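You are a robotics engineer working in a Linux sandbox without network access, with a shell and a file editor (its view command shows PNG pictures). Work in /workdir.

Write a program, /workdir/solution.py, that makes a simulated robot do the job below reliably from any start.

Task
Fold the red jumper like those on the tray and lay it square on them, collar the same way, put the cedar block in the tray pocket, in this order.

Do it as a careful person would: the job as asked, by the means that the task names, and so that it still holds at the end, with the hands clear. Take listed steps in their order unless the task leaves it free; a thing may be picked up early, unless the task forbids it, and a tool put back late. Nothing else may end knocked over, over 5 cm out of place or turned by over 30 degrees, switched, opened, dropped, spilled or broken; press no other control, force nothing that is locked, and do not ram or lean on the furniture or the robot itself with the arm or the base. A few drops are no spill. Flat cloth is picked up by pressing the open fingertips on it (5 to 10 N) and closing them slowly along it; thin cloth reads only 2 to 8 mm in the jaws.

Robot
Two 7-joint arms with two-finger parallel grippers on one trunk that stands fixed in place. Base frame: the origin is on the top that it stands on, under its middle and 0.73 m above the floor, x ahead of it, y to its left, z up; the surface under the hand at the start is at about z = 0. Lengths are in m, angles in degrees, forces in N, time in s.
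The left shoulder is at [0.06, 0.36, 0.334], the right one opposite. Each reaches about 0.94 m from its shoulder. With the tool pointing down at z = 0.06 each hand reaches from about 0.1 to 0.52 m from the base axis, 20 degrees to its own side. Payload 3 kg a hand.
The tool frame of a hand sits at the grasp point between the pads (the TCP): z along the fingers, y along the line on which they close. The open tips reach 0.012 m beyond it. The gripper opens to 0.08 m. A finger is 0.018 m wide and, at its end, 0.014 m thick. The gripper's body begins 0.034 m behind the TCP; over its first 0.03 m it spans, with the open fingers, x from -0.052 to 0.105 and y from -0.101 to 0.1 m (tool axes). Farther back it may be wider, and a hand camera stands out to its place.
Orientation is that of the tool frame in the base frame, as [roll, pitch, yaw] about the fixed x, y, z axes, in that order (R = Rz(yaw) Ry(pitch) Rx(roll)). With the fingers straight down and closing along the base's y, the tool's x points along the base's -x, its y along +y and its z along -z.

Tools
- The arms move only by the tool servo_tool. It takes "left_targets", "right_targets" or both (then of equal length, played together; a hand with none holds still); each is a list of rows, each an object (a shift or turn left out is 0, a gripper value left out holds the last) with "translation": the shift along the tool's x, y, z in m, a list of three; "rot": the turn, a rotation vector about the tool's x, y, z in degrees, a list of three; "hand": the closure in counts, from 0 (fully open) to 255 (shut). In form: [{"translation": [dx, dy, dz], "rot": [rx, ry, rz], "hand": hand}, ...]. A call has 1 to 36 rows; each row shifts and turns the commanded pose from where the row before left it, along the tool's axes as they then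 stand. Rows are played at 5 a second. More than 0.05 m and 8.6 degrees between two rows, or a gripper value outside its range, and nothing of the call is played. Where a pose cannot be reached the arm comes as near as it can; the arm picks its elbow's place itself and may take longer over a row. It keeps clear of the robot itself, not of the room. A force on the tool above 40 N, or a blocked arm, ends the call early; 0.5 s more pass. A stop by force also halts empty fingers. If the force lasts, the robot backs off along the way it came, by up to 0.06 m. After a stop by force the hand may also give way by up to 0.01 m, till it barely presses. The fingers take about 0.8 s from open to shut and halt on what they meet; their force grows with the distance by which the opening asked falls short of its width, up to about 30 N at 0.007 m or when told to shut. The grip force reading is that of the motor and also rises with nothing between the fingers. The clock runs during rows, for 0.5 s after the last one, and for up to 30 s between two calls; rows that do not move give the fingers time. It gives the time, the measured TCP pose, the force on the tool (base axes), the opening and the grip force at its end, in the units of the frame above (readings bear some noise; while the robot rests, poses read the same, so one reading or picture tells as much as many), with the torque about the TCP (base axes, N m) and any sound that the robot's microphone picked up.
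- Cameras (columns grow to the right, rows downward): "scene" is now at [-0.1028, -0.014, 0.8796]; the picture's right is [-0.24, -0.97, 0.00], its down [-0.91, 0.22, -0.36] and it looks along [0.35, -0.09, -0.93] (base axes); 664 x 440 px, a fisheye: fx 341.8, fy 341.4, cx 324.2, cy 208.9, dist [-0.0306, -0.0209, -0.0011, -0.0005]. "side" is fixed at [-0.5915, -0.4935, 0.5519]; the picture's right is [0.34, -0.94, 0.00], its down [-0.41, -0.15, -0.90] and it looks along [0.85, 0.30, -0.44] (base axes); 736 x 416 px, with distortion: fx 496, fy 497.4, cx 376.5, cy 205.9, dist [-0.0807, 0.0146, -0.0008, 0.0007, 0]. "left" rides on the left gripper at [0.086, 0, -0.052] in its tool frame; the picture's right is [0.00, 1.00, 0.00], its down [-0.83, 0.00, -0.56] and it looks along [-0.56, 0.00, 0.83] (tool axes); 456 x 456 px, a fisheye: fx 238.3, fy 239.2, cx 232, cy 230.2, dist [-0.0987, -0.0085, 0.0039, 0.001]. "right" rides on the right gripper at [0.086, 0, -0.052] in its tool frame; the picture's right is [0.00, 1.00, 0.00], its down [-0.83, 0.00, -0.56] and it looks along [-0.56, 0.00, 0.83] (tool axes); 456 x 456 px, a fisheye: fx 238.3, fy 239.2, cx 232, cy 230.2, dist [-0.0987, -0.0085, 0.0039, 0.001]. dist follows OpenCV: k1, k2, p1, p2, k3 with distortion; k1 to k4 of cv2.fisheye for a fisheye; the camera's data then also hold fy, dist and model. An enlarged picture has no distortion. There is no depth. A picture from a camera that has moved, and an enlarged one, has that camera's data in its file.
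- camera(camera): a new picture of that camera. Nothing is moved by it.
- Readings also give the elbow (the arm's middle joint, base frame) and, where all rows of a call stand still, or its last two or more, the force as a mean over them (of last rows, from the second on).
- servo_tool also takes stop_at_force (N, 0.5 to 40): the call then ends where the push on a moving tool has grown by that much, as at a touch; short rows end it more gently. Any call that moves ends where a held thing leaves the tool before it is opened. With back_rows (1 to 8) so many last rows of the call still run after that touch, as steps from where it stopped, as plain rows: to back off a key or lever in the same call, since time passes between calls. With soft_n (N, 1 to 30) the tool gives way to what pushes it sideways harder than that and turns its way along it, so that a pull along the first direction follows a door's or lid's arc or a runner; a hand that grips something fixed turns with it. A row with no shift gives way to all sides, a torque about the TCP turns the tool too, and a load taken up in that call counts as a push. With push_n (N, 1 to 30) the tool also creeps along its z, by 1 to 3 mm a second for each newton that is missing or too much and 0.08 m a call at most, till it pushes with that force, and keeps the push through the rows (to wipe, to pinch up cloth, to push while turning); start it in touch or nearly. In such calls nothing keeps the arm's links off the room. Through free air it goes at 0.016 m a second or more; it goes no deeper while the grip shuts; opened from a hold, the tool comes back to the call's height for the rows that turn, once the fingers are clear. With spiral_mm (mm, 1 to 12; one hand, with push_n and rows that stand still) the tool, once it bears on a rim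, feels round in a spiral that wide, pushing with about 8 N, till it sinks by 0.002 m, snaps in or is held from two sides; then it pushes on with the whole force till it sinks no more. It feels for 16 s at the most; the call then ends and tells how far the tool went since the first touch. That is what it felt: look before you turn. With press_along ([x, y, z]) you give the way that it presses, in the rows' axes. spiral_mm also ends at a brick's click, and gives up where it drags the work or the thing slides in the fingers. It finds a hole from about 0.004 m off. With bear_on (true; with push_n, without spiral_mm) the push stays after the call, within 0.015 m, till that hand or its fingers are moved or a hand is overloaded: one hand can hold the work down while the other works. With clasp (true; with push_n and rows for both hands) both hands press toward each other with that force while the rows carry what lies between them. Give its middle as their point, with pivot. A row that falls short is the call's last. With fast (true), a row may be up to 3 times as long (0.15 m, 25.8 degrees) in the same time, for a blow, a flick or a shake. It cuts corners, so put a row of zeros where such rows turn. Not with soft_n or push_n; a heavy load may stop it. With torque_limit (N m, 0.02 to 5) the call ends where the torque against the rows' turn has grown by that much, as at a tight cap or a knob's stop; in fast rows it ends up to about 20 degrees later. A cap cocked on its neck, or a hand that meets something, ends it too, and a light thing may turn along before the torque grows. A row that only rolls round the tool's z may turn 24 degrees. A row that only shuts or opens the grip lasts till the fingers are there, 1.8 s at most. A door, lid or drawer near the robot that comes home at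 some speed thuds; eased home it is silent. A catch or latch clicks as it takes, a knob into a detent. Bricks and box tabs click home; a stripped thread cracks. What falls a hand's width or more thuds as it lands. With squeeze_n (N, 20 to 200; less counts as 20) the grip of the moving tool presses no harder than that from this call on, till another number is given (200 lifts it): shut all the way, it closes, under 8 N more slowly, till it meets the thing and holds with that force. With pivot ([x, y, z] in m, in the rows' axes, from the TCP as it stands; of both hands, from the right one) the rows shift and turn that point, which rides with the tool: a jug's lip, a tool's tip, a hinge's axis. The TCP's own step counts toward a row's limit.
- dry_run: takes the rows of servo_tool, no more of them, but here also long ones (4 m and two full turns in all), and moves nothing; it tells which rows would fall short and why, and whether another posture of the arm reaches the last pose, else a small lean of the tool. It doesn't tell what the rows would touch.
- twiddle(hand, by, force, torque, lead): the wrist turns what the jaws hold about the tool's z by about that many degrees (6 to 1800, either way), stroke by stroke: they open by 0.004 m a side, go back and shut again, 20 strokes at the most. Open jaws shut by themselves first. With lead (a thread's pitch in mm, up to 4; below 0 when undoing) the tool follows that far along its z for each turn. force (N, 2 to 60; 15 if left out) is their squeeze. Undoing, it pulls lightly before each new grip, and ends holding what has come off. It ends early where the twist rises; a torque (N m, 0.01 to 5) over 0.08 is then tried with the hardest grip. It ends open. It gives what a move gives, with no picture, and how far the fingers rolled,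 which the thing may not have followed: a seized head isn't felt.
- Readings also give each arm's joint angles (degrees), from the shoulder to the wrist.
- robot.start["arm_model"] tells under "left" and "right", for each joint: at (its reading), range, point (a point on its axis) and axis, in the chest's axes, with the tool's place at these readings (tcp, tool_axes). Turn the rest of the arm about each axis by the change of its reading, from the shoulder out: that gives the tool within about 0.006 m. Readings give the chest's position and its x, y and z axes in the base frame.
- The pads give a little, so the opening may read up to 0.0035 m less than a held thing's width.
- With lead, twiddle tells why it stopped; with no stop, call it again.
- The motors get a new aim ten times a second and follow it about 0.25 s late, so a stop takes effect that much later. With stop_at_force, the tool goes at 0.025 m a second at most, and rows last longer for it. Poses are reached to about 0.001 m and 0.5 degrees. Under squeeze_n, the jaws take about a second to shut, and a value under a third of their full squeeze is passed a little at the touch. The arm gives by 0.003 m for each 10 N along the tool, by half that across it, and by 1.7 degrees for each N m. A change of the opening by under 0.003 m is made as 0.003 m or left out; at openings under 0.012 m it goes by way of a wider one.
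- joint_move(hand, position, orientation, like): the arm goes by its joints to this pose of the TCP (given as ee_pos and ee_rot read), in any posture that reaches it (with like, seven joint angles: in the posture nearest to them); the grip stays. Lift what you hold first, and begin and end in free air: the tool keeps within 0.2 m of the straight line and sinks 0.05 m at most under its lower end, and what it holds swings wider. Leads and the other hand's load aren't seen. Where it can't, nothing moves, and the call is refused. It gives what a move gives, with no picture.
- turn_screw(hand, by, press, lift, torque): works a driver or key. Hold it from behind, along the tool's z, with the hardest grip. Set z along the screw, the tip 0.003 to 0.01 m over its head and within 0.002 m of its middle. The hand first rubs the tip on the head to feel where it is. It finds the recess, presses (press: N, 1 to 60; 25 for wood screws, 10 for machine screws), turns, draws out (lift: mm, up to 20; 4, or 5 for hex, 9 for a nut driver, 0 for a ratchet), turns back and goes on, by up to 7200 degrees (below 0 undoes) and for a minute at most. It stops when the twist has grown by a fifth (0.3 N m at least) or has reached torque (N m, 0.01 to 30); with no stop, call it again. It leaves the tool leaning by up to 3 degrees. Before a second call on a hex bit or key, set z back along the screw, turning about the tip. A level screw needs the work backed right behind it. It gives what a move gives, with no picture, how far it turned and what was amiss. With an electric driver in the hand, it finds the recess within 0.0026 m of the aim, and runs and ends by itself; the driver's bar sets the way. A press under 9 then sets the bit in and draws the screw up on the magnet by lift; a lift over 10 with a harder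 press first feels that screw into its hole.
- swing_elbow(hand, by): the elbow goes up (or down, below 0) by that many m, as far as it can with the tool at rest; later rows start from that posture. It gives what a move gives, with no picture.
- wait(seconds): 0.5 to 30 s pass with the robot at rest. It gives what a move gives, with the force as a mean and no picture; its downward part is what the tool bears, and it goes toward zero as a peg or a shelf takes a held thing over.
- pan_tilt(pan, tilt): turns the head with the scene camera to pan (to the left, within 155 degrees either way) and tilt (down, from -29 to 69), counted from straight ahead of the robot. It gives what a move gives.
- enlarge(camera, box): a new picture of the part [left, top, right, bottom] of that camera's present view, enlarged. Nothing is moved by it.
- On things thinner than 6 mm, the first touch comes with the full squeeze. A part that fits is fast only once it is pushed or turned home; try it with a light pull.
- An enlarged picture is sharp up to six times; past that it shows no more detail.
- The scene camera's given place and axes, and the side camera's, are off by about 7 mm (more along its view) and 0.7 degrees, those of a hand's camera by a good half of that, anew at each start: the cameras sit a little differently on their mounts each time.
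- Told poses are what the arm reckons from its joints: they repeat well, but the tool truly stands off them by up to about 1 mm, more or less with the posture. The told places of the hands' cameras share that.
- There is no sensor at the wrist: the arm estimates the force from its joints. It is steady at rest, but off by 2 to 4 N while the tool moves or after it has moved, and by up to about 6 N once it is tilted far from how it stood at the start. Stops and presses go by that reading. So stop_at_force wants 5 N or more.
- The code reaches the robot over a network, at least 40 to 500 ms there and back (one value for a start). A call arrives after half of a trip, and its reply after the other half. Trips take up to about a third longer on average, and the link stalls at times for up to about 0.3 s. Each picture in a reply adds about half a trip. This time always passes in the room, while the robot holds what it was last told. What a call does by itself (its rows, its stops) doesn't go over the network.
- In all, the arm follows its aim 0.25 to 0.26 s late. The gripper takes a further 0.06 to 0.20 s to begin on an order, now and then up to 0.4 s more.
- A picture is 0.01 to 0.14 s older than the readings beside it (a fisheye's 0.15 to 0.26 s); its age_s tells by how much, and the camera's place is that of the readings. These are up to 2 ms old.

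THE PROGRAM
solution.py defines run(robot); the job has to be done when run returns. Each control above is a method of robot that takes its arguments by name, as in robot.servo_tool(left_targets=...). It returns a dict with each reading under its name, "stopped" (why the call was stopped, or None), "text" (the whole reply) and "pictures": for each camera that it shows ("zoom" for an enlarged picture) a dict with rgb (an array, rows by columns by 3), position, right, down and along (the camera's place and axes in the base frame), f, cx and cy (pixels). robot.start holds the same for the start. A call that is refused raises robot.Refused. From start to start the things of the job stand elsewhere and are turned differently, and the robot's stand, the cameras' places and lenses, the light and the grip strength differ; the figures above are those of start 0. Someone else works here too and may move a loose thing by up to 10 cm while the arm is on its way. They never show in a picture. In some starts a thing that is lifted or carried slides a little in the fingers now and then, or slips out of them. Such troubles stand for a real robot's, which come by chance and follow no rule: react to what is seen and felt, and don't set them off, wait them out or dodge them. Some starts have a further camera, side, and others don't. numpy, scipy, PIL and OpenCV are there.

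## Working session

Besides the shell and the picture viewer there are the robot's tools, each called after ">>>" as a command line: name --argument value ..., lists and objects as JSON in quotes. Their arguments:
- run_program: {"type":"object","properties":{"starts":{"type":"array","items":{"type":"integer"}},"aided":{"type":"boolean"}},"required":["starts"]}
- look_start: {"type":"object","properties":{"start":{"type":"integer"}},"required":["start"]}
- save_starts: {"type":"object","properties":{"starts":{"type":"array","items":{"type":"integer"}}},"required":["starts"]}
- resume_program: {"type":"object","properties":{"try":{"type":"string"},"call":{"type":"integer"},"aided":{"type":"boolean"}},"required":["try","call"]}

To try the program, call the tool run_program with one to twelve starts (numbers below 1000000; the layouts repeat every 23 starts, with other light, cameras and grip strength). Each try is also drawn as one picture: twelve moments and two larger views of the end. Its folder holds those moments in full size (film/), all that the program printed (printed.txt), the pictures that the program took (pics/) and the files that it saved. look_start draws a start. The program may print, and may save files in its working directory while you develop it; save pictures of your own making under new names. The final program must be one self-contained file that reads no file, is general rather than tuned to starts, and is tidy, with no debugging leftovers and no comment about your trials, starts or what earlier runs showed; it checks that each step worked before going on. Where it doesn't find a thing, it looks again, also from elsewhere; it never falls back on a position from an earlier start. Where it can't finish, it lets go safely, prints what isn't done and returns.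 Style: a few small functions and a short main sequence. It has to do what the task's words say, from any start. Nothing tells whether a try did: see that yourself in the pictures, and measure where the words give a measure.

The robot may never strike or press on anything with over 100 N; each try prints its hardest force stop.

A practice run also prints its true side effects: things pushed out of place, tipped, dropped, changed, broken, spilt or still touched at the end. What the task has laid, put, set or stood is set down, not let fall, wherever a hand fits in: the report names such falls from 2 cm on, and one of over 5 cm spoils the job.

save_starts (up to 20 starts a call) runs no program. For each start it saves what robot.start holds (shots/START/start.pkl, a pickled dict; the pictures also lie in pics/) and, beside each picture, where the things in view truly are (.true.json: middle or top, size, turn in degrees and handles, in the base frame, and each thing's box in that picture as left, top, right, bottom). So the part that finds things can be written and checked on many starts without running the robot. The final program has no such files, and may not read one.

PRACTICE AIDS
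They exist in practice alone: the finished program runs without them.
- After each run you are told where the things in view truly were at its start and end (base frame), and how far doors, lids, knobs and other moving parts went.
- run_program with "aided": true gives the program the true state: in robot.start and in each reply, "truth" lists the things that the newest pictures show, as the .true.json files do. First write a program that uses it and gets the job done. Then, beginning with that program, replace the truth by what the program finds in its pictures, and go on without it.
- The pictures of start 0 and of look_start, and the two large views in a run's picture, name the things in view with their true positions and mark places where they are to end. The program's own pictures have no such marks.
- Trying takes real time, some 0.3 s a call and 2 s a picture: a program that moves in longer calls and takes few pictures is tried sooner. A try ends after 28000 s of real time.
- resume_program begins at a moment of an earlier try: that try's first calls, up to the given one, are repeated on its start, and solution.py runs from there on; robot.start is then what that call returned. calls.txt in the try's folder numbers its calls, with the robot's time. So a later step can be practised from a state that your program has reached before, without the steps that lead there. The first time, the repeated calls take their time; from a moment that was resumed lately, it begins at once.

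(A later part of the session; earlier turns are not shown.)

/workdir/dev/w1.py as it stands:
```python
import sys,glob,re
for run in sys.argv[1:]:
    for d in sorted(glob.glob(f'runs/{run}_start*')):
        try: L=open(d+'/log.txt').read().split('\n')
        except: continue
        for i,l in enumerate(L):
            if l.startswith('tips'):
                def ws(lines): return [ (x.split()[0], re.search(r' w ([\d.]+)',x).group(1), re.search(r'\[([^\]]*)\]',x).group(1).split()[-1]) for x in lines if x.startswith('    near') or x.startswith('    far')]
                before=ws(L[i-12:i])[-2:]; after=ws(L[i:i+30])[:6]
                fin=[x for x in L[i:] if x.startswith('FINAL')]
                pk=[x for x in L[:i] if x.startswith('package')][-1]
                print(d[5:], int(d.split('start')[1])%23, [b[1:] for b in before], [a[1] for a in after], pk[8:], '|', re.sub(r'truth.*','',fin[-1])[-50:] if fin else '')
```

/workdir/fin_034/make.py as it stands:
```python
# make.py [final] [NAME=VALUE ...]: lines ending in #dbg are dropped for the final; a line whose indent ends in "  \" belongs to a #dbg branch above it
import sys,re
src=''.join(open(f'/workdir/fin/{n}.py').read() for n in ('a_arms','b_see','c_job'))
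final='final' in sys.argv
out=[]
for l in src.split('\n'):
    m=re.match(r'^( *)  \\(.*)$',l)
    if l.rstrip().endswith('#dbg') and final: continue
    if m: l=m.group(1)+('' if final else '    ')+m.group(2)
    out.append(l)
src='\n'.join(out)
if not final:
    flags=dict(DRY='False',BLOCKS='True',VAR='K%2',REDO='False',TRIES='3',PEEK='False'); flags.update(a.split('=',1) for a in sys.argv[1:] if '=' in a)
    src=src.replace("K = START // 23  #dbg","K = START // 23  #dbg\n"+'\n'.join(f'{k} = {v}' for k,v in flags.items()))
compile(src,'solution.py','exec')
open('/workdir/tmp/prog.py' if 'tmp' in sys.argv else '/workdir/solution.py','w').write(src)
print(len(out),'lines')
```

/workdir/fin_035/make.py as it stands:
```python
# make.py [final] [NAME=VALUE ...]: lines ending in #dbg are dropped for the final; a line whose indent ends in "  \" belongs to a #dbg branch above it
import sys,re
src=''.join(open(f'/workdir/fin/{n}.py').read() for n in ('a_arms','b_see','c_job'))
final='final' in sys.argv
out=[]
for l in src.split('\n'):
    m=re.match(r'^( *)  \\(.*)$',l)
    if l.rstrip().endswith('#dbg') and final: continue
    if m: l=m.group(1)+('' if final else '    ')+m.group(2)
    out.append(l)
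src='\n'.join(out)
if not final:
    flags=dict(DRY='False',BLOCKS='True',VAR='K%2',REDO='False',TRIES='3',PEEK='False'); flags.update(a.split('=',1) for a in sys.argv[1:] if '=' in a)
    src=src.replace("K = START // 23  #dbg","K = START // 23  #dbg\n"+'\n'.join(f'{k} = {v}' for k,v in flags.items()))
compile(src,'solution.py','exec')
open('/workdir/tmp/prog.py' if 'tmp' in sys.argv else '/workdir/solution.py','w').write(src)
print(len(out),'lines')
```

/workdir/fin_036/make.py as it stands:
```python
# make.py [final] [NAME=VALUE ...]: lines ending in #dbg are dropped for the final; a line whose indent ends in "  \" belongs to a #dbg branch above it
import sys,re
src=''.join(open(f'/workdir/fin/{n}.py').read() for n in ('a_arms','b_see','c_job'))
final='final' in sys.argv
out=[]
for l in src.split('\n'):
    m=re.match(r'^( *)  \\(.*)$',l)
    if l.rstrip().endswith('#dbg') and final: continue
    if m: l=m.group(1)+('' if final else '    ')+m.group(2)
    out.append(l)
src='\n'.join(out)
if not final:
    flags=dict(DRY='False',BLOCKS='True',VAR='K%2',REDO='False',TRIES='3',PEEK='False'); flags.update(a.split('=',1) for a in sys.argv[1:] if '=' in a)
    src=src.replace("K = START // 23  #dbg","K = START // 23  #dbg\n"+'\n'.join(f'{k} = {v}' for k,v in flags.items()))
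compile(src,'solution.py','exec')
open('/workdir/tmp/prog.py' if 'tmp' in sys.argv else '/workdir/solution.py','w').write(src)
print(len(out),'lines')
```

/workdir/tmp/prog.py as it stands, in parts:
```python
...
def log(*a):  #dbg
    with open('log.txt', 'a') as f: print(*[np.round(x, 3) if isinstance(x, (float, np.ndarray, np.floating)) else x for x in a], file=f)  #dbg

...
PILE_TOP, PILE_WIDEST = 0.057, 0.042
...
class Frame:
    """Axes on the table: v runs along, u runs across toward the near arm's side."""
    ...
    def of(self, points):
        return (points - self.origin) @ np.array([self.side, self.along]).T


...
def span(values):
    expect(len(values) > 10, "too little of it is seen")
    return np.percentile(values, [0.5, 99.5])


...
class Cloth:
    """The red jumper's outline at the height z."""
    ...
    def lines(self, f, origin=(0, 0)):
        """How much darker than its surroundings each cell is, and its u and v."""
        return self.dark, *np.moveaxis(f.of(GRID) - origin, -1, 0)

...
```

```bash
cd /workdir; python3 fin/make.py tmp; python3 dev/t11.py 036; python3 dev/w1.py 036; python3 dev/w4.py 036; grep -E "^FINAL" runs/036*/log.txt | cut -c1-260
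```

```text
1032 lines
036_start230 pile est err [-0.002 -0.002] 1.0 red centre [0.003 0.003] size 0 yaw -20.0 neck [0.001 0.088] 0.06 top 0.092 corners [[0.081, -0.077], [0.103, 0.071], [-0.067, 0.107], [-0.075, -0.078]]
036_start236 pile est err [-0.004  0.007] -1.8 red centre [ 0.    -0.004] size 0 yaw 2.0 neck [0.003 0.084] 0.061 top 0.092 corners [[0.095, -0.071], [0.09, 0.082], [-0.06, 0.096], [-0.101, -0.084]]
036_start239 pile est err [-0.003 -0.001] 2.1 red centre [-0.001 -0.004] size 0 yaw 1.0 neck [0.004 0.084] 0.061 top 0.094 corners [[0.071, -0.099], [0.097, 0.067], [-0.081, 0.085], [-0.096, -0.064]]
036_start240 pile est err [-0.004  0.   ] 0.4 red centre [-0.006  0.002] size 0 yaw 27.0 neck [-0.004  0.084] 0.065 top 0.094 corners [[-0.089, -0.078], [0.088, -0.065], [0.092, 0.081], [-0.097, 0.071]]
036_start241 pile est err [-0.001 -0.   ] 0.6 red centre [0.001 0.008] size 0 yaw -18.0 neck [0.001 0.087] 0.064 top 0.093 corners [[0.087, -0.07], [0.103, 0.085], [-0.087, 0.099], [-0.092, -0.069]]
036_start248 pile est err [-0.004 -0.002] -0.7 red centre [-0.004  0.007] size 0 yaw 22.0 neck [-0.001  0.094] 0.06 top 0.093 corners [[-0.091, -0.075], [0.089, -0.06], [0.095, 0.089], [-0.087, 0.083]]
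036_start250 pile est err [ 0.001 -0.005] 0.8 red centre [ 0.003 -0.001] size 0 yaw -14.0 neck [0.002 0.089] 0.064 top 0.09 corners [[0.095, -0.084], [0.1, 0.074], [-0.083, 0.082], [-0.095, -0.074]]
036_start251 pile est err [-0.004 -0.004] 0.8 red centre [ 0.001 -0.004] size 0 yaw 14.0 neck [-0.007  0.08 ] 0.059 top 0.093 corners [[-0.073, -0.091], [0.083, -0.078], [0.079, 0.094], [-0.092, 0.073]]
036_start261 pile est err [-0.001 -0.   ] -1.4 red centre [0.001 0.005] size 0 yaw 1.0 neck [-0.001  0.079] 0.068 top 0.092 corners [[-0.081, -0.097], [0.101, -0.058], [0.1, 0.09], [-0.081, 0.085]]
{'name': 'red jumper', 'centre': array([ 0.287, -0.125,  0.068]), 'corners': array([[ 0.388, -0.209,  0.069],
       [ 0.352, -0.026,  0.066],
       [ 0.204, -0.024,  0.064],
       [ 0.206, -0.206,  0.069]]), 'top_z': 0.092, 'own_corners': array([[ 0.231, -0.06 ,  0.07 ],
       [ 0.211, -0.204,  0.071],
       [ 0.219, -0.054,  0.058],
       [ 0.249, -0.19 ,  0.064]]), 'lies_open': 0.24, 'neck': array([ 0.213, -0.126,  0.068])}
{'name': 'folded grey jumper', 'centre': array([ 0.292, -0.126,  0.044]), 'size': [0.184, 0.183, 0.026], 'yaw': np.float64(89.0), 'tilt': 0, 'foot_top_z': [0.032, 0.057]}
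036_start230 0 [('0.0073', '0.022'), ('0.0086', '0.021')] ['0.0069', '0.0082', '0.0065', '0.0078', '0.0065', '0.0078'] [-0.002  0.172] [-0.093  0.094] 0.187 length 0.18 | .01   0.006] fill 0.93 neck 0.048 shoulders 0.025 
036_start236 6 [('0.0092', '0.023'), ('0.0084', '0.021')] ['0.0089', '0.0081', '0.0089', '0.0081', '0.0089', '0.0081'] [-0.001  0.184] [-0.099  0.102] 0.201 length 0.187 | 005 -0.004] fill 0.975 neck 0.058 shoulders 0.027 
036_start239 9 [('0.0086', '0.023'), ('0.0096', '0.021')] ['0.0082', '0.0089', '0.0077', '0.0082', '0.0077', '0.0077'] [-0.005  0.171] [-0.092  0.093] 0.185 length 0.176 | 002  0.001] fill 0.915 neck 0.039 shoulders 0.028 
036_start240 10 [('0.0089', '0.021'), ('0.0072', '0.022')] ['0.0082', '0.0067', '0.0079', '0.006', '0.0079', '0.006'] [-0.009  0.162] [-0.095  0.1  ] 0.195 length 0.176 | 0.008 -0.   ] fill 0.968 neck 0.04 shoulders 0.03 
036_start241 11 [('0.0087', '0.021'), ('0.0084', '0.019')] ['0.0084', '0.0081', '0.0081', '0.0075', '0.0078', '0.0075'] [-0.001  0.17 ] [-0.102  0.1  ] 0.202 length 0.176 | 017  0.003] fill 0.965 neck 0.049 shoulders 0.021 
036_start246 16 [('0.0084', '0.023'), ('0.0091', '0.022')] ['0.008', '0.0087', '0.008', '0.0087', '0.0448', '0.0445'] [-0.008  0.174] [-0.084  0.105] 0.189 length 0.183 | 
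036_start248 18 [('0.0086', '0.024'), ('0.0103', '0.023')] ['0.0081', '0.01', '0.0078', '0.0097', '0.0076', '0.0097'] [-0.002  0.174] [-0.095  0.099] 0.194 length 0.181 | 016  0.008] fill 0.957 neck 0.049 shoulders 0.025 
036_start249 19 [('0.0097', '0.024'), ('0.0094', '0.022')] ['0.0094', '0.009', '0.0094', '0.009', '0.0454', '0.045'] [0.006 0.186] [-0.096  0.096] 0.192 length 0.183 | 
036_start250 20 [('0.0077', '0.023'), ('0.009', '0.022')] ['0.0075', '0.0088', '0.007', '0.0084', '0.007', '0.0081'] [-0.002  0.177] [-0.096  0.102] 0.198 length 0.181 | 0.008 -0.001] fill 0.972 neck 0.06 shoulders 0.02 
036_start251 21 [('0.0106', '0.021'), ('0.0096', '0.024')] ['0.0099', '0.009', '0.0093', '0.0087', '0.0092', '0.0087'] [0.003 0.178] [-0.089  0.096] 0.185 length 0.176 | 001 -0.003] fill 0.946 neck 0.057 shoulders 0.027 
036_start261 8 [('0.0115', '0.019'), ('0.0079', '0.02')] ['0.0108', '0.0072', '0.0104', '0.0072', '0.0104', '0.0068'] [0.002 0.18 ] [-0.103  0.101] 0.204 length 0.182 | 003  0.01 ] fill 0.907 neck 0.111 shoulders 0.027 
A 036_230 pile   20 | over u -0.001 lat    7 lon  -56 rot  1.6 | down u 0.005 v 0.037 lat    2 lon  -28 | slant   2.5 fold   1.0 -> rel   0.9  -0.6 | foldu-over 0.004 colu-down 0.013 | fold u 0.003 v -0.078 col u 0.018 v 0.089
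B 036_236 pile   -2 | over u 0.003 lat    0 lon    0 rot  0.3 | down u 0.005 v 0.019 lat   -0 lon    7 | slant   2.1 fold  -1.1 -> rel   1.9  -1.4 | foldu-over -0.006 colu-down 0.010 | fold u -0.003 v -0.077 col u 0.015 v 0.089
A 036_239 pile   -1 | over u -0.004 lat   -0 lon  -56 rot  3.2 | down u 0.004 v 0.037 lat   -0 lon  -27 | slant   4.7 fold   5.2 -> rel   1.5   2.0 | foldu-over -0.009 colu-down 0.004 | fold u -0.012 v -0.082 col u 0.008 v 0.076
A 036_240 pile  -27 | over u 0.019 lat  -32 lon  -46 rot -8.8 | down u -0.001 v 0.036 lat  -10 lon  -54 | slant  -1.2 fold  -2.9 -> rel   7.6   5.9 | foldu-over -0.020 colu-down -0.002 | fold u -0.001 v -0.072 col u -0.002 v 0.076
A 036_241 pile   18 | over u 0.000 lat    3 lon  -57 rot  0.3 | down u 0.002 v 0.035 lat   -0 lon  -24 | slant   3.0 fold   0.8 -> rel   2.7   0.5 | foldu-over -0.003 colu-down 0.006 | fold u -0.003 v -0.069 col u 0.008 v 0.092
A 036_248 pile  -22 | over u 0.021 lat  -35 lon  -45 rot -9.6 | down u -0.002 v 0.041 lat   -8 lon  -53 | slant   1.5 fold  -2.2 -> rel  11.1   7.4 | foldu-over -0.022 colu-down 0.006 | fold u -0.001 v -0.068 col u 0.004 v 0.086
A 036_250 pile   14 | over u 0.007 lat   -9 lon  -59 rot -2.3 | down u 0.003 v 0.041 lat    2 lon  -28 | slant   2.8 fold   3.9 -> rel   5.2   6.3 | foldu-over -0.007 colu-down 0.006 | fold u 0.000 v -0.079 col u 0.008 v 0.078
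A 036_251 pile  -14 | over u 0.009 lat  -10 lon  -52 rot -3.2 | down u 0.001 v 0.037 lat    0 lon  -31 | slant  -1.9 fold  -3.5 -> rel   1.3  -0.3 | foldu-over -0.005 colu-down -0.007 | fold u 0.005 v -0.085 col u -0.006 v 0.084
B 036_261 pile   -1 | over u 0.003 lat    0 lon    0 rot -0.1 | down u 0.003 v 0.015 lat   -3 lon   27 | slant   0.3 fold  -8.3 -> rel   0.5  -8.2 | foldu-over 0.007 colu-down 0.007 | fold u 0.010 v -0.078 col u 0.009 v 0.087
runs/036_start230/log.txt:FINAL size [0.189 0.185] pile [0.178 0.189] off [-0.     0.011  0.01   0.006] fill 0.93 neck 0.048 shoulders 0.025 truth [ 0.084 -0.074  0.103  0.075 -0.067  0.107 -0.072 -0.078] 0.092 0.07
runs/036_start236/log.txt:FINAL size [0.193 0.179] pile [0.178 0.188] off [-0.007  0.007  0.005 -0.004] fill 0.975 neck 0.058 shoulders 0.027 truth [ 0.101 -0.074  0.092  0.078 -0.059  0.087 -0.094 -0.093] 0.092 0.069
runs/036_start239/log.txt:FINAL size [0.19  0.196] pile [0.181 0.193] off [-0.001  0.007 -0.002  0.001] fill 0.915 neck 0.039 shoulders 0.028 truth [ 0.078 -0.095  0.097  0.072 -0.081  0.084 -0.091 -0.067] 0.094 0.07
runs/036_start240/log.txt:FINAL size [0.193 0.176] pile [0.178 0.184] off [-0.011  0.004  0.008 -0.   ] fill 0.968 neck 0.04 shoulders 0.03 truth [-0.085 -0.079  0.093 -0.064  0.095  0.082 -0.093  0.07 ] 0.094 0.071
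runs/036_start241/log.txt:FINAL size [0.191 0.169] pile [0.173 0.184] off [-0.008  0.01   0.017  0.003] fill 0.965 neck 0.049 shoulders 0.021 truth [ 0.089 -0.069  0.103  0.086 -0.087  0.098 -0.09  -0.07 ] 0.093 0.069
runs/036_start248/log.txt:FINAL size [0.194 0.177] pile [0.178 0.184] off [-0.01   0.006  0.016  0.008] fill 0.957 neck 0.049 shoulders 0.025 truth [-0.087 -0.072  0.093 -0.059  0.101  0.09  -0.082  0.086] 0.093 0.071
runs/036_start250/log.txt:FINAL size [0.198 0.18 ] pile [0.177 0.189] off [-0.005  0.015  0.008 -0.001] fill 0.972 neck 0.06 shoulders 0.02 truth [ 0.095 -0.078  0.098  0.08  -0.086  0.086 -0.095 -0.071] 0.09 0.07
runs/036_start251/log.txt:FINAL size [0.186 0.185] pile [0.18  0.188] off [-0.     0.006  0.001 -0.003] fill 0.946 neck 0.057 shoulders 0.027 truth [-0.068 -0.088  0.088 -0.073  0.082  0.099 -0.089  0.076] 0.093 0.071
runs/036_start261/log.txt:FINAL size [0.195 0.189] pile [0.178 0.183] off [-0.006  0.011  0.003  0.01 ] fill 0.907 neck 0.111 shoulders 0.027 truth [-0.078 -0.099  0.103 -0.056  0.099  0.092 -0.083  0.083] 0.092 0.068
```

View /workdir/tmp/m.png

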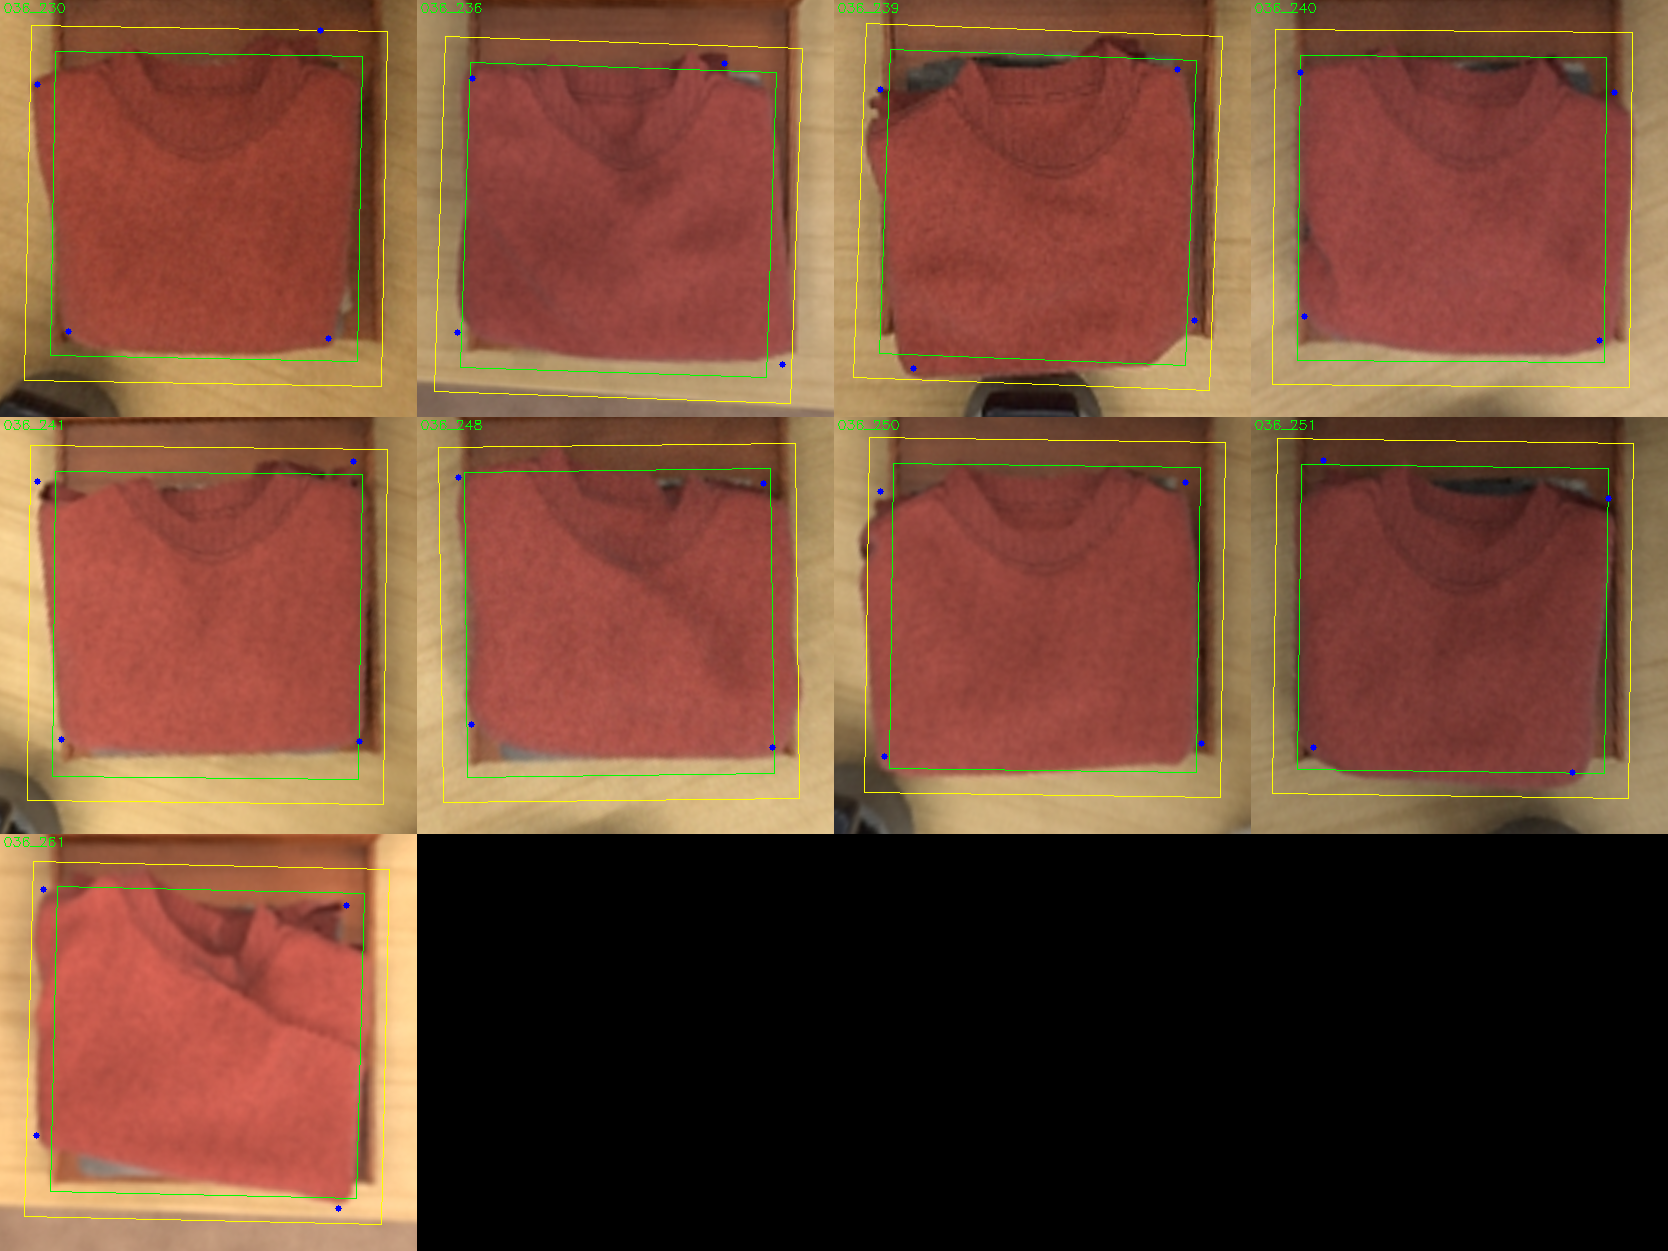

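```bash
cd /workdir; cat dev/t11.py; grep -E "^FINAL" runs/03[345]*/log.txt | sed 's/runs.//; s/.log.txt//' | cut -c1-170; ls runs/036_start261 | head -50; ls runs/036_start261/pics | head; cat fin/make.py
```

```text
# t11.py RUNS: rectified final pictures with the true pile outline (green), +-15 mm (yellow), true corners (blue)
import os,glob,re,pickle,sys
os.chdir('/workdir/tmp'); exec(open('/workdir/tmp/prog.py').read())
ims=[]; S=0.0006
for run in sys.argv[1].split(','):
 for d in sorted(glob.glob(f'/workdir/runs/{run}_*')):
  ps=sorted(glob.glob(d+'/*_final.pkl'))
  if not ps: continue
  L=[l for l in open(d+'/log.txt') if l.startswith('table')][-1]; n=[float(x) for x in re.findall(r'-?\d+\.?\d*',L)]
  f=Frame(n[2:4],n[4:6]); pic=pickle.load(open(ps[-1],'rb')); g=None
  for p in sorted(glob.glob(d+'/*_tray*.pkl')):
      g=pickle.load(open(p,'rb'))['all'].get('folded grey jumper') or g
  U,V=np.meshgrid(np.arange(0.125,-0.125,-S),np.arange(0.125,-0.125,-S))
  P=np.dstack([f.origin+U[...,None]*f.side+V[...,None]*f.along,np.full(U.shape,PILE_TOP+0.016)])
  px=project(pic,P).astype(np.float32); im=cv2.remap(pic['rgb'],px[...,0],px[...,1],cv2.INTER_CUBIC)[...,::-1].copy()
  to=lambda xy: tuple(((0.125-f.of(xy))/S).round().astype(int).tolist())
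  if g:
      a=toward(g['yaw']+90); G=Frame(g['centre'][:2],a*np.sign(a@f.along))
      for m,c in ((0,(0,255,0)),(0.015,(0,255,255))):
          cv2.polylines(im,[np.array([to(G.at(u*(0.092+m),v*(0.0915+m))) for u,v in ((1,1),(1,-1),(-1,-1),(-1,1))])],True,c,1)
      t=pic['truth']
      for c in t['corners']: cv2.circle(im,to(c[:2]),3,(255,0,0),-1)
      print(d[14:],'pile est err',G.of(f.origin).round(3),round(wrap(heading(f.along)-heading(G.along)),1),'red centre',G.of(t['centre'][:2]).round(3),'size',np.round(t.get('size',0),3),'yaw',round(wrap(4*(t.get('yaw',0)-g['yaw']))/4,1),'neck',G.of(t['neck'][:2]).round(3),t['neck'][2].round(3),'top',t['top_z'],'corners',G.of(t['corners'][:,:2]).round(3).tolist())
  cv2.putText(im,d[14:].replace('start',''),(3,12),0,0.45,(0,255,0),1); ims.append(im)
while len(ims)%4: ims.append(ims[0]*0)
cv2.imwrite('m.png',np.vstack([np.hstack(ims[i:i+4]) for i in range(0,len(ims),4)]))
print({k:v for k,v in t.items()}); print(g)
033_start140:FINAL size [0.203 0.177] pile [0.177 0.18 ] off [-0.012  0.013  0.015  0.011] fill 0.945 neck 0.136 shoulders 0.034 truth [-0.102 -0.061  0.084 -0.076  0.113
033_start140:FINAL size [0.203 0.177] pile [0.177 0.18 ] off [-0.012  0.014  0.014  0.011] fill 0.946 neck 0.129 shoulders 0.035 truth [-0.102 -0.061  0.083 -0.076  0.113
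033_start146:FINAL size [0.208 0.168] pile [0.179 0.182] off [-0.017  0.012  0.02   0.007] fill 0.917 neck 0.058 shoulders 0.026 truth [ 0.064 -0.066  0.111  0.091 -0.095
033_start146:FINAL size [0.208 0.169] pile [0.179 0.182] off [-0.017  0.012  0.02   0.007] fill 0.921 neck 0.051 shoulders 0.023 truth [ 0.065 -0.066  0.111  0.091 -0.095
033_start150:FINAL size [0.198 0.163] pile [0.179 0.183] off [-0.017  0.001  0.028  0.007] fill 0.954 neck 0.141 shoulders 0.038 truth [ 0.087 -0.054  0.093  0.09  -0.098
033_start150:FINAL size [0.198 0.17 ] pile [0.179 0.183] off [-0.019  0.     0.028  0.015] fill 0.97 neck 0.074 shoulders 0.044 truth [ 0.087 -0.055  0.092  0.093 -0.1   
033_start153:FINAL size [0.184 0.173] pile [0.175 0.178] off [-0.007  0.002  0.025  0.02 ] fill 0.965 neck 0.077 shoulders 0.047 truth [-0.082 -0.063  0.09  -0.047  0.086
033_start153:FINAL size [0.185 0.171] pile [0.175 0.178] off [-0.008  0.002  0.026  0.02 ] fill 0.966 neck 0.107 shoulders 0.035 truth [-0.082 -0.063  0.09  -0.047  0.08 
033_start157:FINAL size [0.193 0.173] pile [0.175 0.179] off [-0.018  0.     0.006  0.   ] fill 0.909 neck 0.074 shoulders 0.044 truth [ 0.059 -0.08   0.087  0.081 -0.08 
033_start157:FINAL size [0.194 0.172] pile [0.175 0.179] off [-0.018  0.     0.007 -0.   ] fill 0.922 neck 0.077 shoulders 0.026 truth [ 0.058 -0.081  0.087  0.081 -0.08 
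033_start158:FINAL size [0.192 0.172] pile [0.181 0.189] off [-0.011 -0.    -0.01  -0.027] fill 0.938 neck 0.049 shoulders 0.034 truth [ 0.085 -0.091  0.09   0.064 -0.079
033_start158:FINAL size [0.192 0.179] pile [0.181 0.189] off [-0.011 -0.    -0.009 -0.019] fill 0.97 neck 0.066 shoulders 0.031 truth [ 0.085 -0.091  0.09   0.067 -0.086 
033_start167:FINAL size [0.189 0.171] pile [0.179 0.182] off [-0.013 -0.004  0.025  0.014] fill 0.957 neck 0.078 shoulders 0.03 truth [ 0.081 -0.047  0.08   0.106 -0.089 
033_start167:FINAL size [0.191 0.177] pile [0.179 0.182] off [-0.014 -0.003  0.025  0.021] fill 0.971 neck 0.051 shoulders 0.023 truth [ 0.082 -0.048  0.087  0.101 -0.091
034_start184:FINAL size [0.195 0.18 ] pile [0.181 0.187] off [-0.01   0.004  0.013  0.006] fill 0.965 neck 0.082 shoulders 0.043 truth [ 0.076 -0.072  0.096  0.09  -0.084
034_start185:FINAL size [0.198 0.166] pile [0.178 0.186] off [-0.016  0.004  0.002 -0.018] fill 0.927 neck 0.115 shoulders 0.041 truth [ 0.082 -0.089  0.098  0.07  -0.083
034_start186:FINAL size [0.188 0.166] pile [0.176 0.179] off [-0.011  0.001  0.006 -0.007] fill 0.994 neck 0.093 shoulders 0.03 truth [-0.104 -0.087  0.089 -0.078  0.086 
034_start187:FINAL size [0.192 0.18 ] pile [0.178 0.181] off [-0.007  0.007  0.007  0.007] fill 0.957 neck 0.047 shoulders 0.028 truth [ 0.093 -0.058  0.085  0.096 -0.082
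034_start188:FINAL size [0.188 0.175] pile [0.176 0.184] off [-0.008  0.005  0.002 -0.007] fill 0.957 neck 0.045 shoulders 0.024 truth [ 0.068 -0.085  0.093  0.078 -0.086
034_start189:FINAL size [0.191 0.185] pile [0.178 0.183] off [-0.009  0.005 -0.002 -0.   ] fill 0.922 neck 0.076 shoulders 0.026 truth [ 0.08  -0.083  0.105  0.08  -0.084
034_start191:FINAL size [0.183 0.179] pile [0.177 0.184] off [-0.007  0.    -0.001 -0.006] fill 0.951 neck 0.047 shoulders 0.028 truth [-0.081 -0.082  0.073 -0.079  0.077
034_start193:FINAL size [0.188 0.182] pile [0.182 0.192] off [-0.012 -0.006 -0.004 -0.014] fill 0.942 neck 0.038 shoulders 0.023 truth [ 0.07  -0.086  0.093  0.074 -0.075
034_start197:FINAL size [0.185 0.175] pile [0.174 0.18 ] off [-0.007  0.004  0.007  0.002] fill 0.922 neck 0.04 shoulders 0.026 truth [ 0.068 -0.086  0.099  0.074 -0.095 
034_start200:FINAL size [0.199 0.184] pile [0.178 0.185] off [-0.018  0.003  0.005  0.004] fill 0.887 neck 0.04 shoulders 0.026 truth [-0.104 -0.071  0.066 -0.077  0.094 
034_start201:FINAL size [0.197 0.167] pile [0.18  0.182] off [-0.019 -0.002  0.02   0.005] fill 0.973 neck 0.054 shoulders 0.027 truth [ 0.086 -0.046  0.088  0.089 -0.102
035_start209:FINAL size [0.183 0.169] pile [0.172 0.18 ] off [-0.     0.011  0.01  -0.001] fill 0.971 neck 0.057 shoulders 0.025 truth [-0.087 -0.082  0.079 -0.074  0.092
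035_start209:FINAL size [0.185 0.172] pile [0.172 0.18 ] off [-0.     0.013  0.01   0.003] fill 0.959 neck 0.03 shoulders 0.023 truth [-0.087 -0.082  0.08  -0.073  0.091 
035_start215:FINAL size [0.196 0.193] pile [0.18  0.185] off [ 0.016  0.032 -0.018 -0.01 ] fill 0.845 neck 0.077 shoulders 0.172 truth [-0.061 -0.117  0.103 -0.073  0.098
035_start215:FINAL size [0.198 0.193] pile [0.18  0.185] off [ 0.014  0.032 -0.018 -0.01 ] fill 0.84 neck 0.056 shoulders 0.171 truth [-0.061 -0.117  0.103 -0.073  0.099 
035_start217:FINAL size [0.197 0.167] pile [0.176 0.183] off [-0.009  0.012  0.004 -0.011] fill 0.926 neck 0.075 shoulders 0.039 truth [-0.096 -0.07   0.069 -0.086  0.109
035_start217:FINAL size [0.199 0.176] pile [0.176 0.183] off [-0.011  0.012  0.006 -0.001] fill 0.938 neck 0.045 shoulders 0.029 truth [-0.097 -0.07   0.076 -0.079  0.112
035_start219:FINAL size [0.182 0.179] pile [0.174 0.183] off [0.002 0.009 0.006 0.002] fill 0.955 neck 0.045 shoulders 0.023 truth [-0.078 -0.088  0.099 -0.07   0.096  0.
035_start219:FINAL size [0.182 0.187] pile [0.174 0.183] off [0.001 0.009 0.007 0.011] fill 0.935 neck 0.048 shoulders 0.025 truth [-0.078 -0.088  0.099 -0.069  0.1    0.
035_start222:FINAL size [0.188 0.169] pile [0.177 0.185] off [-0.003  0.008  0.011 -0.005] fill 0.994 neck 0.091 shoulders 0.024 truth [-0.091 -0.082  0.094 -0.065  0.094
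035_start222:FINAL size [0.189 0.185] pile [0.177 0.185] off [-0.004  0.008  0.012  0.012] fill 0.971 neck 0.076 shoulders 0.02 truth [-0.091 -0.082  0.094 -0.065  0.097 
035_start225:FINAL size [0.197 0.168] pile [0.176 0.182] off [-0.007  0.015  0.009 -0.005] fill 0.896 neck 0.074 shoulders 0.022 truth [-0.092 -0.064  0.084 -0.073  0.11 
035_start225:FINAL size [0.197 0.171] pile [0.176 0.182] off [-0.009  0.012  0.008 -0.003] fill 0.914 neck 0.058 shoulders 0.021 truth [-0.091 -0.064  0.085 -0.072  0.107
035_start226:FINAL size [0.194 0.177] pile [0.175 0.181] off [-0.006  0.014  0.01   0.006] fill 0.945 neck 0.079 shoulders 0.022 truth [ 0.082 -0.08   0.094  0.071 -0.088
035_start226:FINAL size [0.193 0.178] pile [0.175 0.181] off [-0.006  0.012  0.01   0.007] fill 0.956 neck 0.066 shoulders 0.024 truth [ 0.082 -0.08   0.097  0.067 -0.089
035_start229:FINAL size [0.182 0.177] pile [0.175 0.185] off [-0.     0.007  0.006 -0.002] fill 0.932 neck 0.044 shoulders 0.023 truth [-0.059 -0.091  0.092 -0.063  0.086
035_start229:FINAL size [0.183 0.179] pile [0.175 0.185] off [-0.003  0.006  0.007  0.001] fill 0.936 neck 0.046 shoulders 0.024 truth [-0.06  -0.091  0.093 -0.064  0.087
005_side.pkl
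011_tray.pkl
013_blockview.pkl
018_block.pkl
031_scene.pkl
033_where.pkl
035_heap.pkl
037_heap.pkl
043_hangscene.pkl
046_trail.pkl
054_T.pkl
060_Tlay.pkl
061_Tzoom.pkl
064_hangscene.pkl
067_trail.pkl
075_T.pkl
081_Tlay.pkl
082_Tzoom.pkl
091_open.pkl
097_hem.pkl
100_cuffview.pkl
107_peel.pkl
113_cuffview.pkl
119_peel.pkl
125_tray2.pkl
127_tray2.pkl
130_two.pkl
132_two.pkl
141_carry.pkl
143_over.pkl
146_down.pkl
157_final.pkl
158_finalzoom.pkl
159_end.pkl
162_blockview.pkl
167_block.pkl
180_blockview.pkl
calls.txt
film
film.png
log.txt
pics
printed.txt
solution.py
000_left.json
000_left.png
000_right.json
000_right.png
000_scene.json
000_scene.png
000_side.json
000_side.png
006_left.json
006_left.png
# make.py [final] [NAME=VALUE ...]: lines ending in #dbg are dropped for the final; a line whose indent ends in "  \" belongs to a #dbg branch above it
import sys,re
src=''.join(open(f'/workdir/fin/{n}.py').read() for n in ('a_arms','b_see','c_job'))
final='final' in sys.argv
out=[]
for l in src.split('\n'):
    m=re.match(r'^( *)  \\(.*)$',l)
    if l.rstrip().endswith('#dbg') and final: continue
    if m: l=m.group(1)+('' if final else '    ')+m.group(2)
    out.append(l)
src='\n'.join(out)
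if not final:
    flags=dict(DRY='False',BLOCKS='True',VAR='K%2',REDO='False',TRIES='3',PEEK='False'); flags.update(a.split('=',1) for a in sys.argv[1:] if '=' in a)
    src=src.replace("K = START // 23  #dbg","K = START // 23  #dbg\n"+'\n'.join(f'{k} = {v}' for k,v in flags.items()))
compile(src,'solution.py','exec')
open('/workdir/tmp/prog.py' if 'tmp' in sys.argv else '/workdir/solution.py','w').write(src)
print(len(out),'lines')
```

```bash
cd /workdir; cat > dev/t20.py <<'E'
import os,glob,re,pickle,sys
os.chdir('/workdir/tmp'); exec(open('/workdir/tmp/prog.py').read())
for run in sys.argv[1].split(','):
 for d in sorted(glob.glob(f'/workdir/runs/{run}_*')):
  ps=sorted(glob.glob(d+'/*_final.pkl'))
  if not ps: continue
  L=[l for l in open(d+'/log.txt') if l.startswith('table')][-1]; n=[float(x) for x in re.findall(r'-?\d+\.?\d*',L)]
  pile=Frame(n[2:4],n[4:6]); pic=pickle.load(open(ps[-1],'rb'))
  cloth=Cloth(pic,PILE_TOP+0.016)
  edges=np.array([span(c) for c in pile.of(cloth.points).T])
  dark,u,v=cloth.lines(pile,(edges[0].mean(),edges[1,1]))
  inner=ndimage.binary_erosion(cloth.mask,iterations=5)
  P=lambda m,q: round(float(np.percentile(dark[inner&m],q)),3)
  body=(v<-0.085)|((np.abs(u)>0.055)&(v<-0.04))
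  print(d[14:],'neck',P((np.abs(u)<0.03)&(v>-0.065),95),'sh',P((np.abs(u)>0.05)&(np.abs(v+0.06)<0.025),95),'body',P(body,95),P(body,98),P(body,99.5))
E
python3 dev/t20.py 033,034,035,036
```

```text
033_start140 neck 0.129 sh 0.035 body 0.036 0.046 0.058
033_start146 neck 0.053 sh 0.023 body 0.025 0.031 0.04
033_start150 neck 0.074 sh 0.044 body 0.033 0.046 0.062
033_start153 neck 0.108 sh 0.035 body 0.03 0.038 0.049
033_start157 neck 0.077 sh 0.026 body 0.041 0.053 0.095
033_start158 neck 0.066 sh 0.031 body 0.034 0.043 0.052
033_start167 neck 0.052 sh 0.024 body 0.023 0.029 0.04
034_start184 neck 0.082 sh 0.043 body 0.038 0.05 0.065
034_start185 neck 0.115 sh 0.041 body 0.046 0.059 0.077
034_start186 neck 0.093 sh 0.03 body 0.032 0.041 0.052
034_start187 neck 0.047 sh 0.028 body 0.028 0.035 0.045
034_start188 neck 0.045 sh 0.024 body 0.028 0.037 0.049
034_start189 neck 0.076 sh 0.026 body 0.029 0.037 0.053
034_start191 neck 0.047 sh 0.028 body 0.031 0.038 0.046
034_start193 neck 0.038 sh 0.023 body 0.028 0.036 0.048
034_start197 neck 0.04 sh 0.026 body 0.029 0.035 0.05
034_start200 neck 0.04 sh 0.026 body 0.032 0.041 0.054
034_start201 neck 0.054 sh 0.027 body 0.029 0.037 0.049
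035_start209 neck 0.03 sh 0.023 body 0.024 0.028 0.035
035_start215 neck 0.056 sh 0.171 body 0.073 0.128 0.217
035_start217 neck 0.045 sh 0.029 body 0.032 0.04 0.053
035_start219 neck 0.048 sh 0.025 body 0.025 0.033 0.045
035_start222 neck 0.076 sh 0.02 body 0.021 0.028 0.037
035_start225 neck 0.058 sh 0.021 body 0.029 0.038 0.067
035_start226 neck 0.066 sh 0.024 body 0.025 0.032 0.046
035_start229 neck 0.046 sh 0.024 body 0.031 0.043 0.057
036_start230 neck 0.048 sh 0.025 body 0.028 0.035 0.047
036_start236 neck 0.058 sh 0.027 body 0.031 0.039 0.049
036_start239 neck 0.039 sh 0.028 body 0.033 0.044 0.057
036_start240 neck 0.04 sh 0.03 body 0.035 0.048 0.063
036_start241 neck 0.049 sh 0.021 body 0.025 0.035 0.045
036_start248 neck 0.049 sh 0.025 body 0.028 0.036 0.05
036_start250 neck 0.06 sh 0.02 body 0.026 0.036 0.048
036_start251 neck 0.057 sh 0.027 body 0.028 0.035 0.047
036_start261 neck 0.111 sh 0.027 body 0.029 0.039 0.066
```

```bash
cd /workdir; cut -c1-150 runs/036_start240/calls.txt | sed -n 30,140p; cat runs/036_start240/printed.txt; ls runs/036_start240/film runs/036_start240/pics | head -60
```

```text
30 61.5 s joint_move
31 64.8 s joint_move
32 66.6 s pan_tilt
33 66.9 s camera
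34 68.4 s joint_move
35 68.7 s camera
36 73.0 s joint_move
37 73.3 s camera
38 78.6 s joint_move
39 78.9 s camera
40 81.9 s joint_move
41 83.6 s servo_tool
42 85.6 s servo_tool
43 88.6 s servo_tool
44 96.7 s servo_tool
45 97.9 s servo_tool
46 98.2 s enlarge
47 103.6 s servo_tool
48 106.9 s joint_move
49 109.8 s joint_move
50 110.1 s camera
51 112.4 s joint_move
52 113.8 s servo_tool
53 115.8 s servo_tool
54 123.1 s servo_tool
55 126.2 s servo_tool
56 128.2 s servo_tool
57 134.0 s servo_tool
58 134.4 s enlarge
59 139.0 s servo_tool
60 141.1 s servo_tool
61 142.8 s swing_elbow
62 144.2 s servo_tool
63 145.7 s servo_tool
64 147.3 s servo_tool
65 149.9 s joint_move
66 150.2 s camera
67 150.8 s enlarge
68 152.5 s servo_tool
69 153.9 s servo_tool
70 155.9 s joint_move
71 157.5 s servo_tool
72 163.1 s servo_tool
73 164.6 s servo_tool
74 166.6 s servo_tool
75 168.8 s servo_tool
76 170.5 s servo_tool
77 174.8 s servo_tool
78 175.1 s enlarge
79 178.3 s servo_tool
80 179.8 s servo_tool
81 181.2 s servo_tool
82 183.8 s joint_move
83 187.3 s joint_move
84 190.3 s joint_move
85 192.0 s servo_tool
86 192.3 s camera
87 194.3 s servo_tool
88 197.3 s joint_move
89 198.9 s servo_tool
90 199.2 s camera
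91 200.9 s servo_tool
92 202.2 s joint_move
93 203.8 s servo_tool
94 205.2 s servo_tool
95 207.2 s servo_tool
96 214.3 s servo_tool
97 219.0 s servo_tool
98 219.3 s enlarge
99 222.7 s servo_tool
100 223.9 s servo_tool
101 225.4 s servo_tool
102 228.3 s joint_move
103 229.9 s servo_tool
104 230.3 s camera
105 232.1 s servo_tool
106 233.4 s joint_move
107 235.0 s servo_tool
108 236.4 s servo_tool
109 238.4 s servo_tool
110 245.6 s servo_tool
111 250.2 s servo_tool
112 250.5 s enlarge
113 254.1 s servo_tool
114 255.5 s servo_tool
115 257.0 s servo_tool
116 260.7 s joint_move
117 264.3 s joint_move
118 264.6 s camera
119 269.4 s joint_move
120 269.7 s camera
121 273.4 s joint_move
122 276.0 s joint_move
123 276.3 s camera
124 280.3 s joint_move
125 280.6 s camera
126 284.3 s joint_move
127 287.8 s joint_move
128 290.6 s joint_move
129 292.1 s servo_tool
130 295.0 s servo_tool
131 297.4 s servo_tool
132 299.6 s servo_tool
133 301.8 s servo_tool
134 304.7 s servo_tool
135 305.0 s camera
136 310.8 s servo_tool
137 311.1 s camera
138 314.6 s servo_tool
139 314.9 s camera
140 316.5 s servo_tool
runs/036_start240/film:
00_0s.png
01_20s.png
02_44s.png
03_65s.png
04_86s.png
05_110s.png
06_143s.png
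07_175s.png
08_228s.png
09_276s.png
10_347s.png
11_393s.png

runs/036_start240/pics:
000_left.json
000_left.png
000_right.json
000_right.png
000_scene.json
000_scene.png
000_side.json
000_side.png
006_right.json
006_right.png
014_left.json
014_left.png
016_left.json
016_left.png
024_right.json
024_right.png
043_scene.json
043_scene.png
045_right.json
045_right.png
048_right.json
048_right.png
051_right.json
051_right.png
060_zoom.json
060_zoom.png
066_left.json
066_left.png
077_zoom.json
077_zoom.png
086_left.json
086_left.png
087_zoom.json
087_zoom.png
102_zoom.json
102_zoom.png
111_right.json
111_right.png
116_right.json
116_right.png
125_zoom.json
125_zoom.png
132_right.json
132_right.png
141_zoom.json
```

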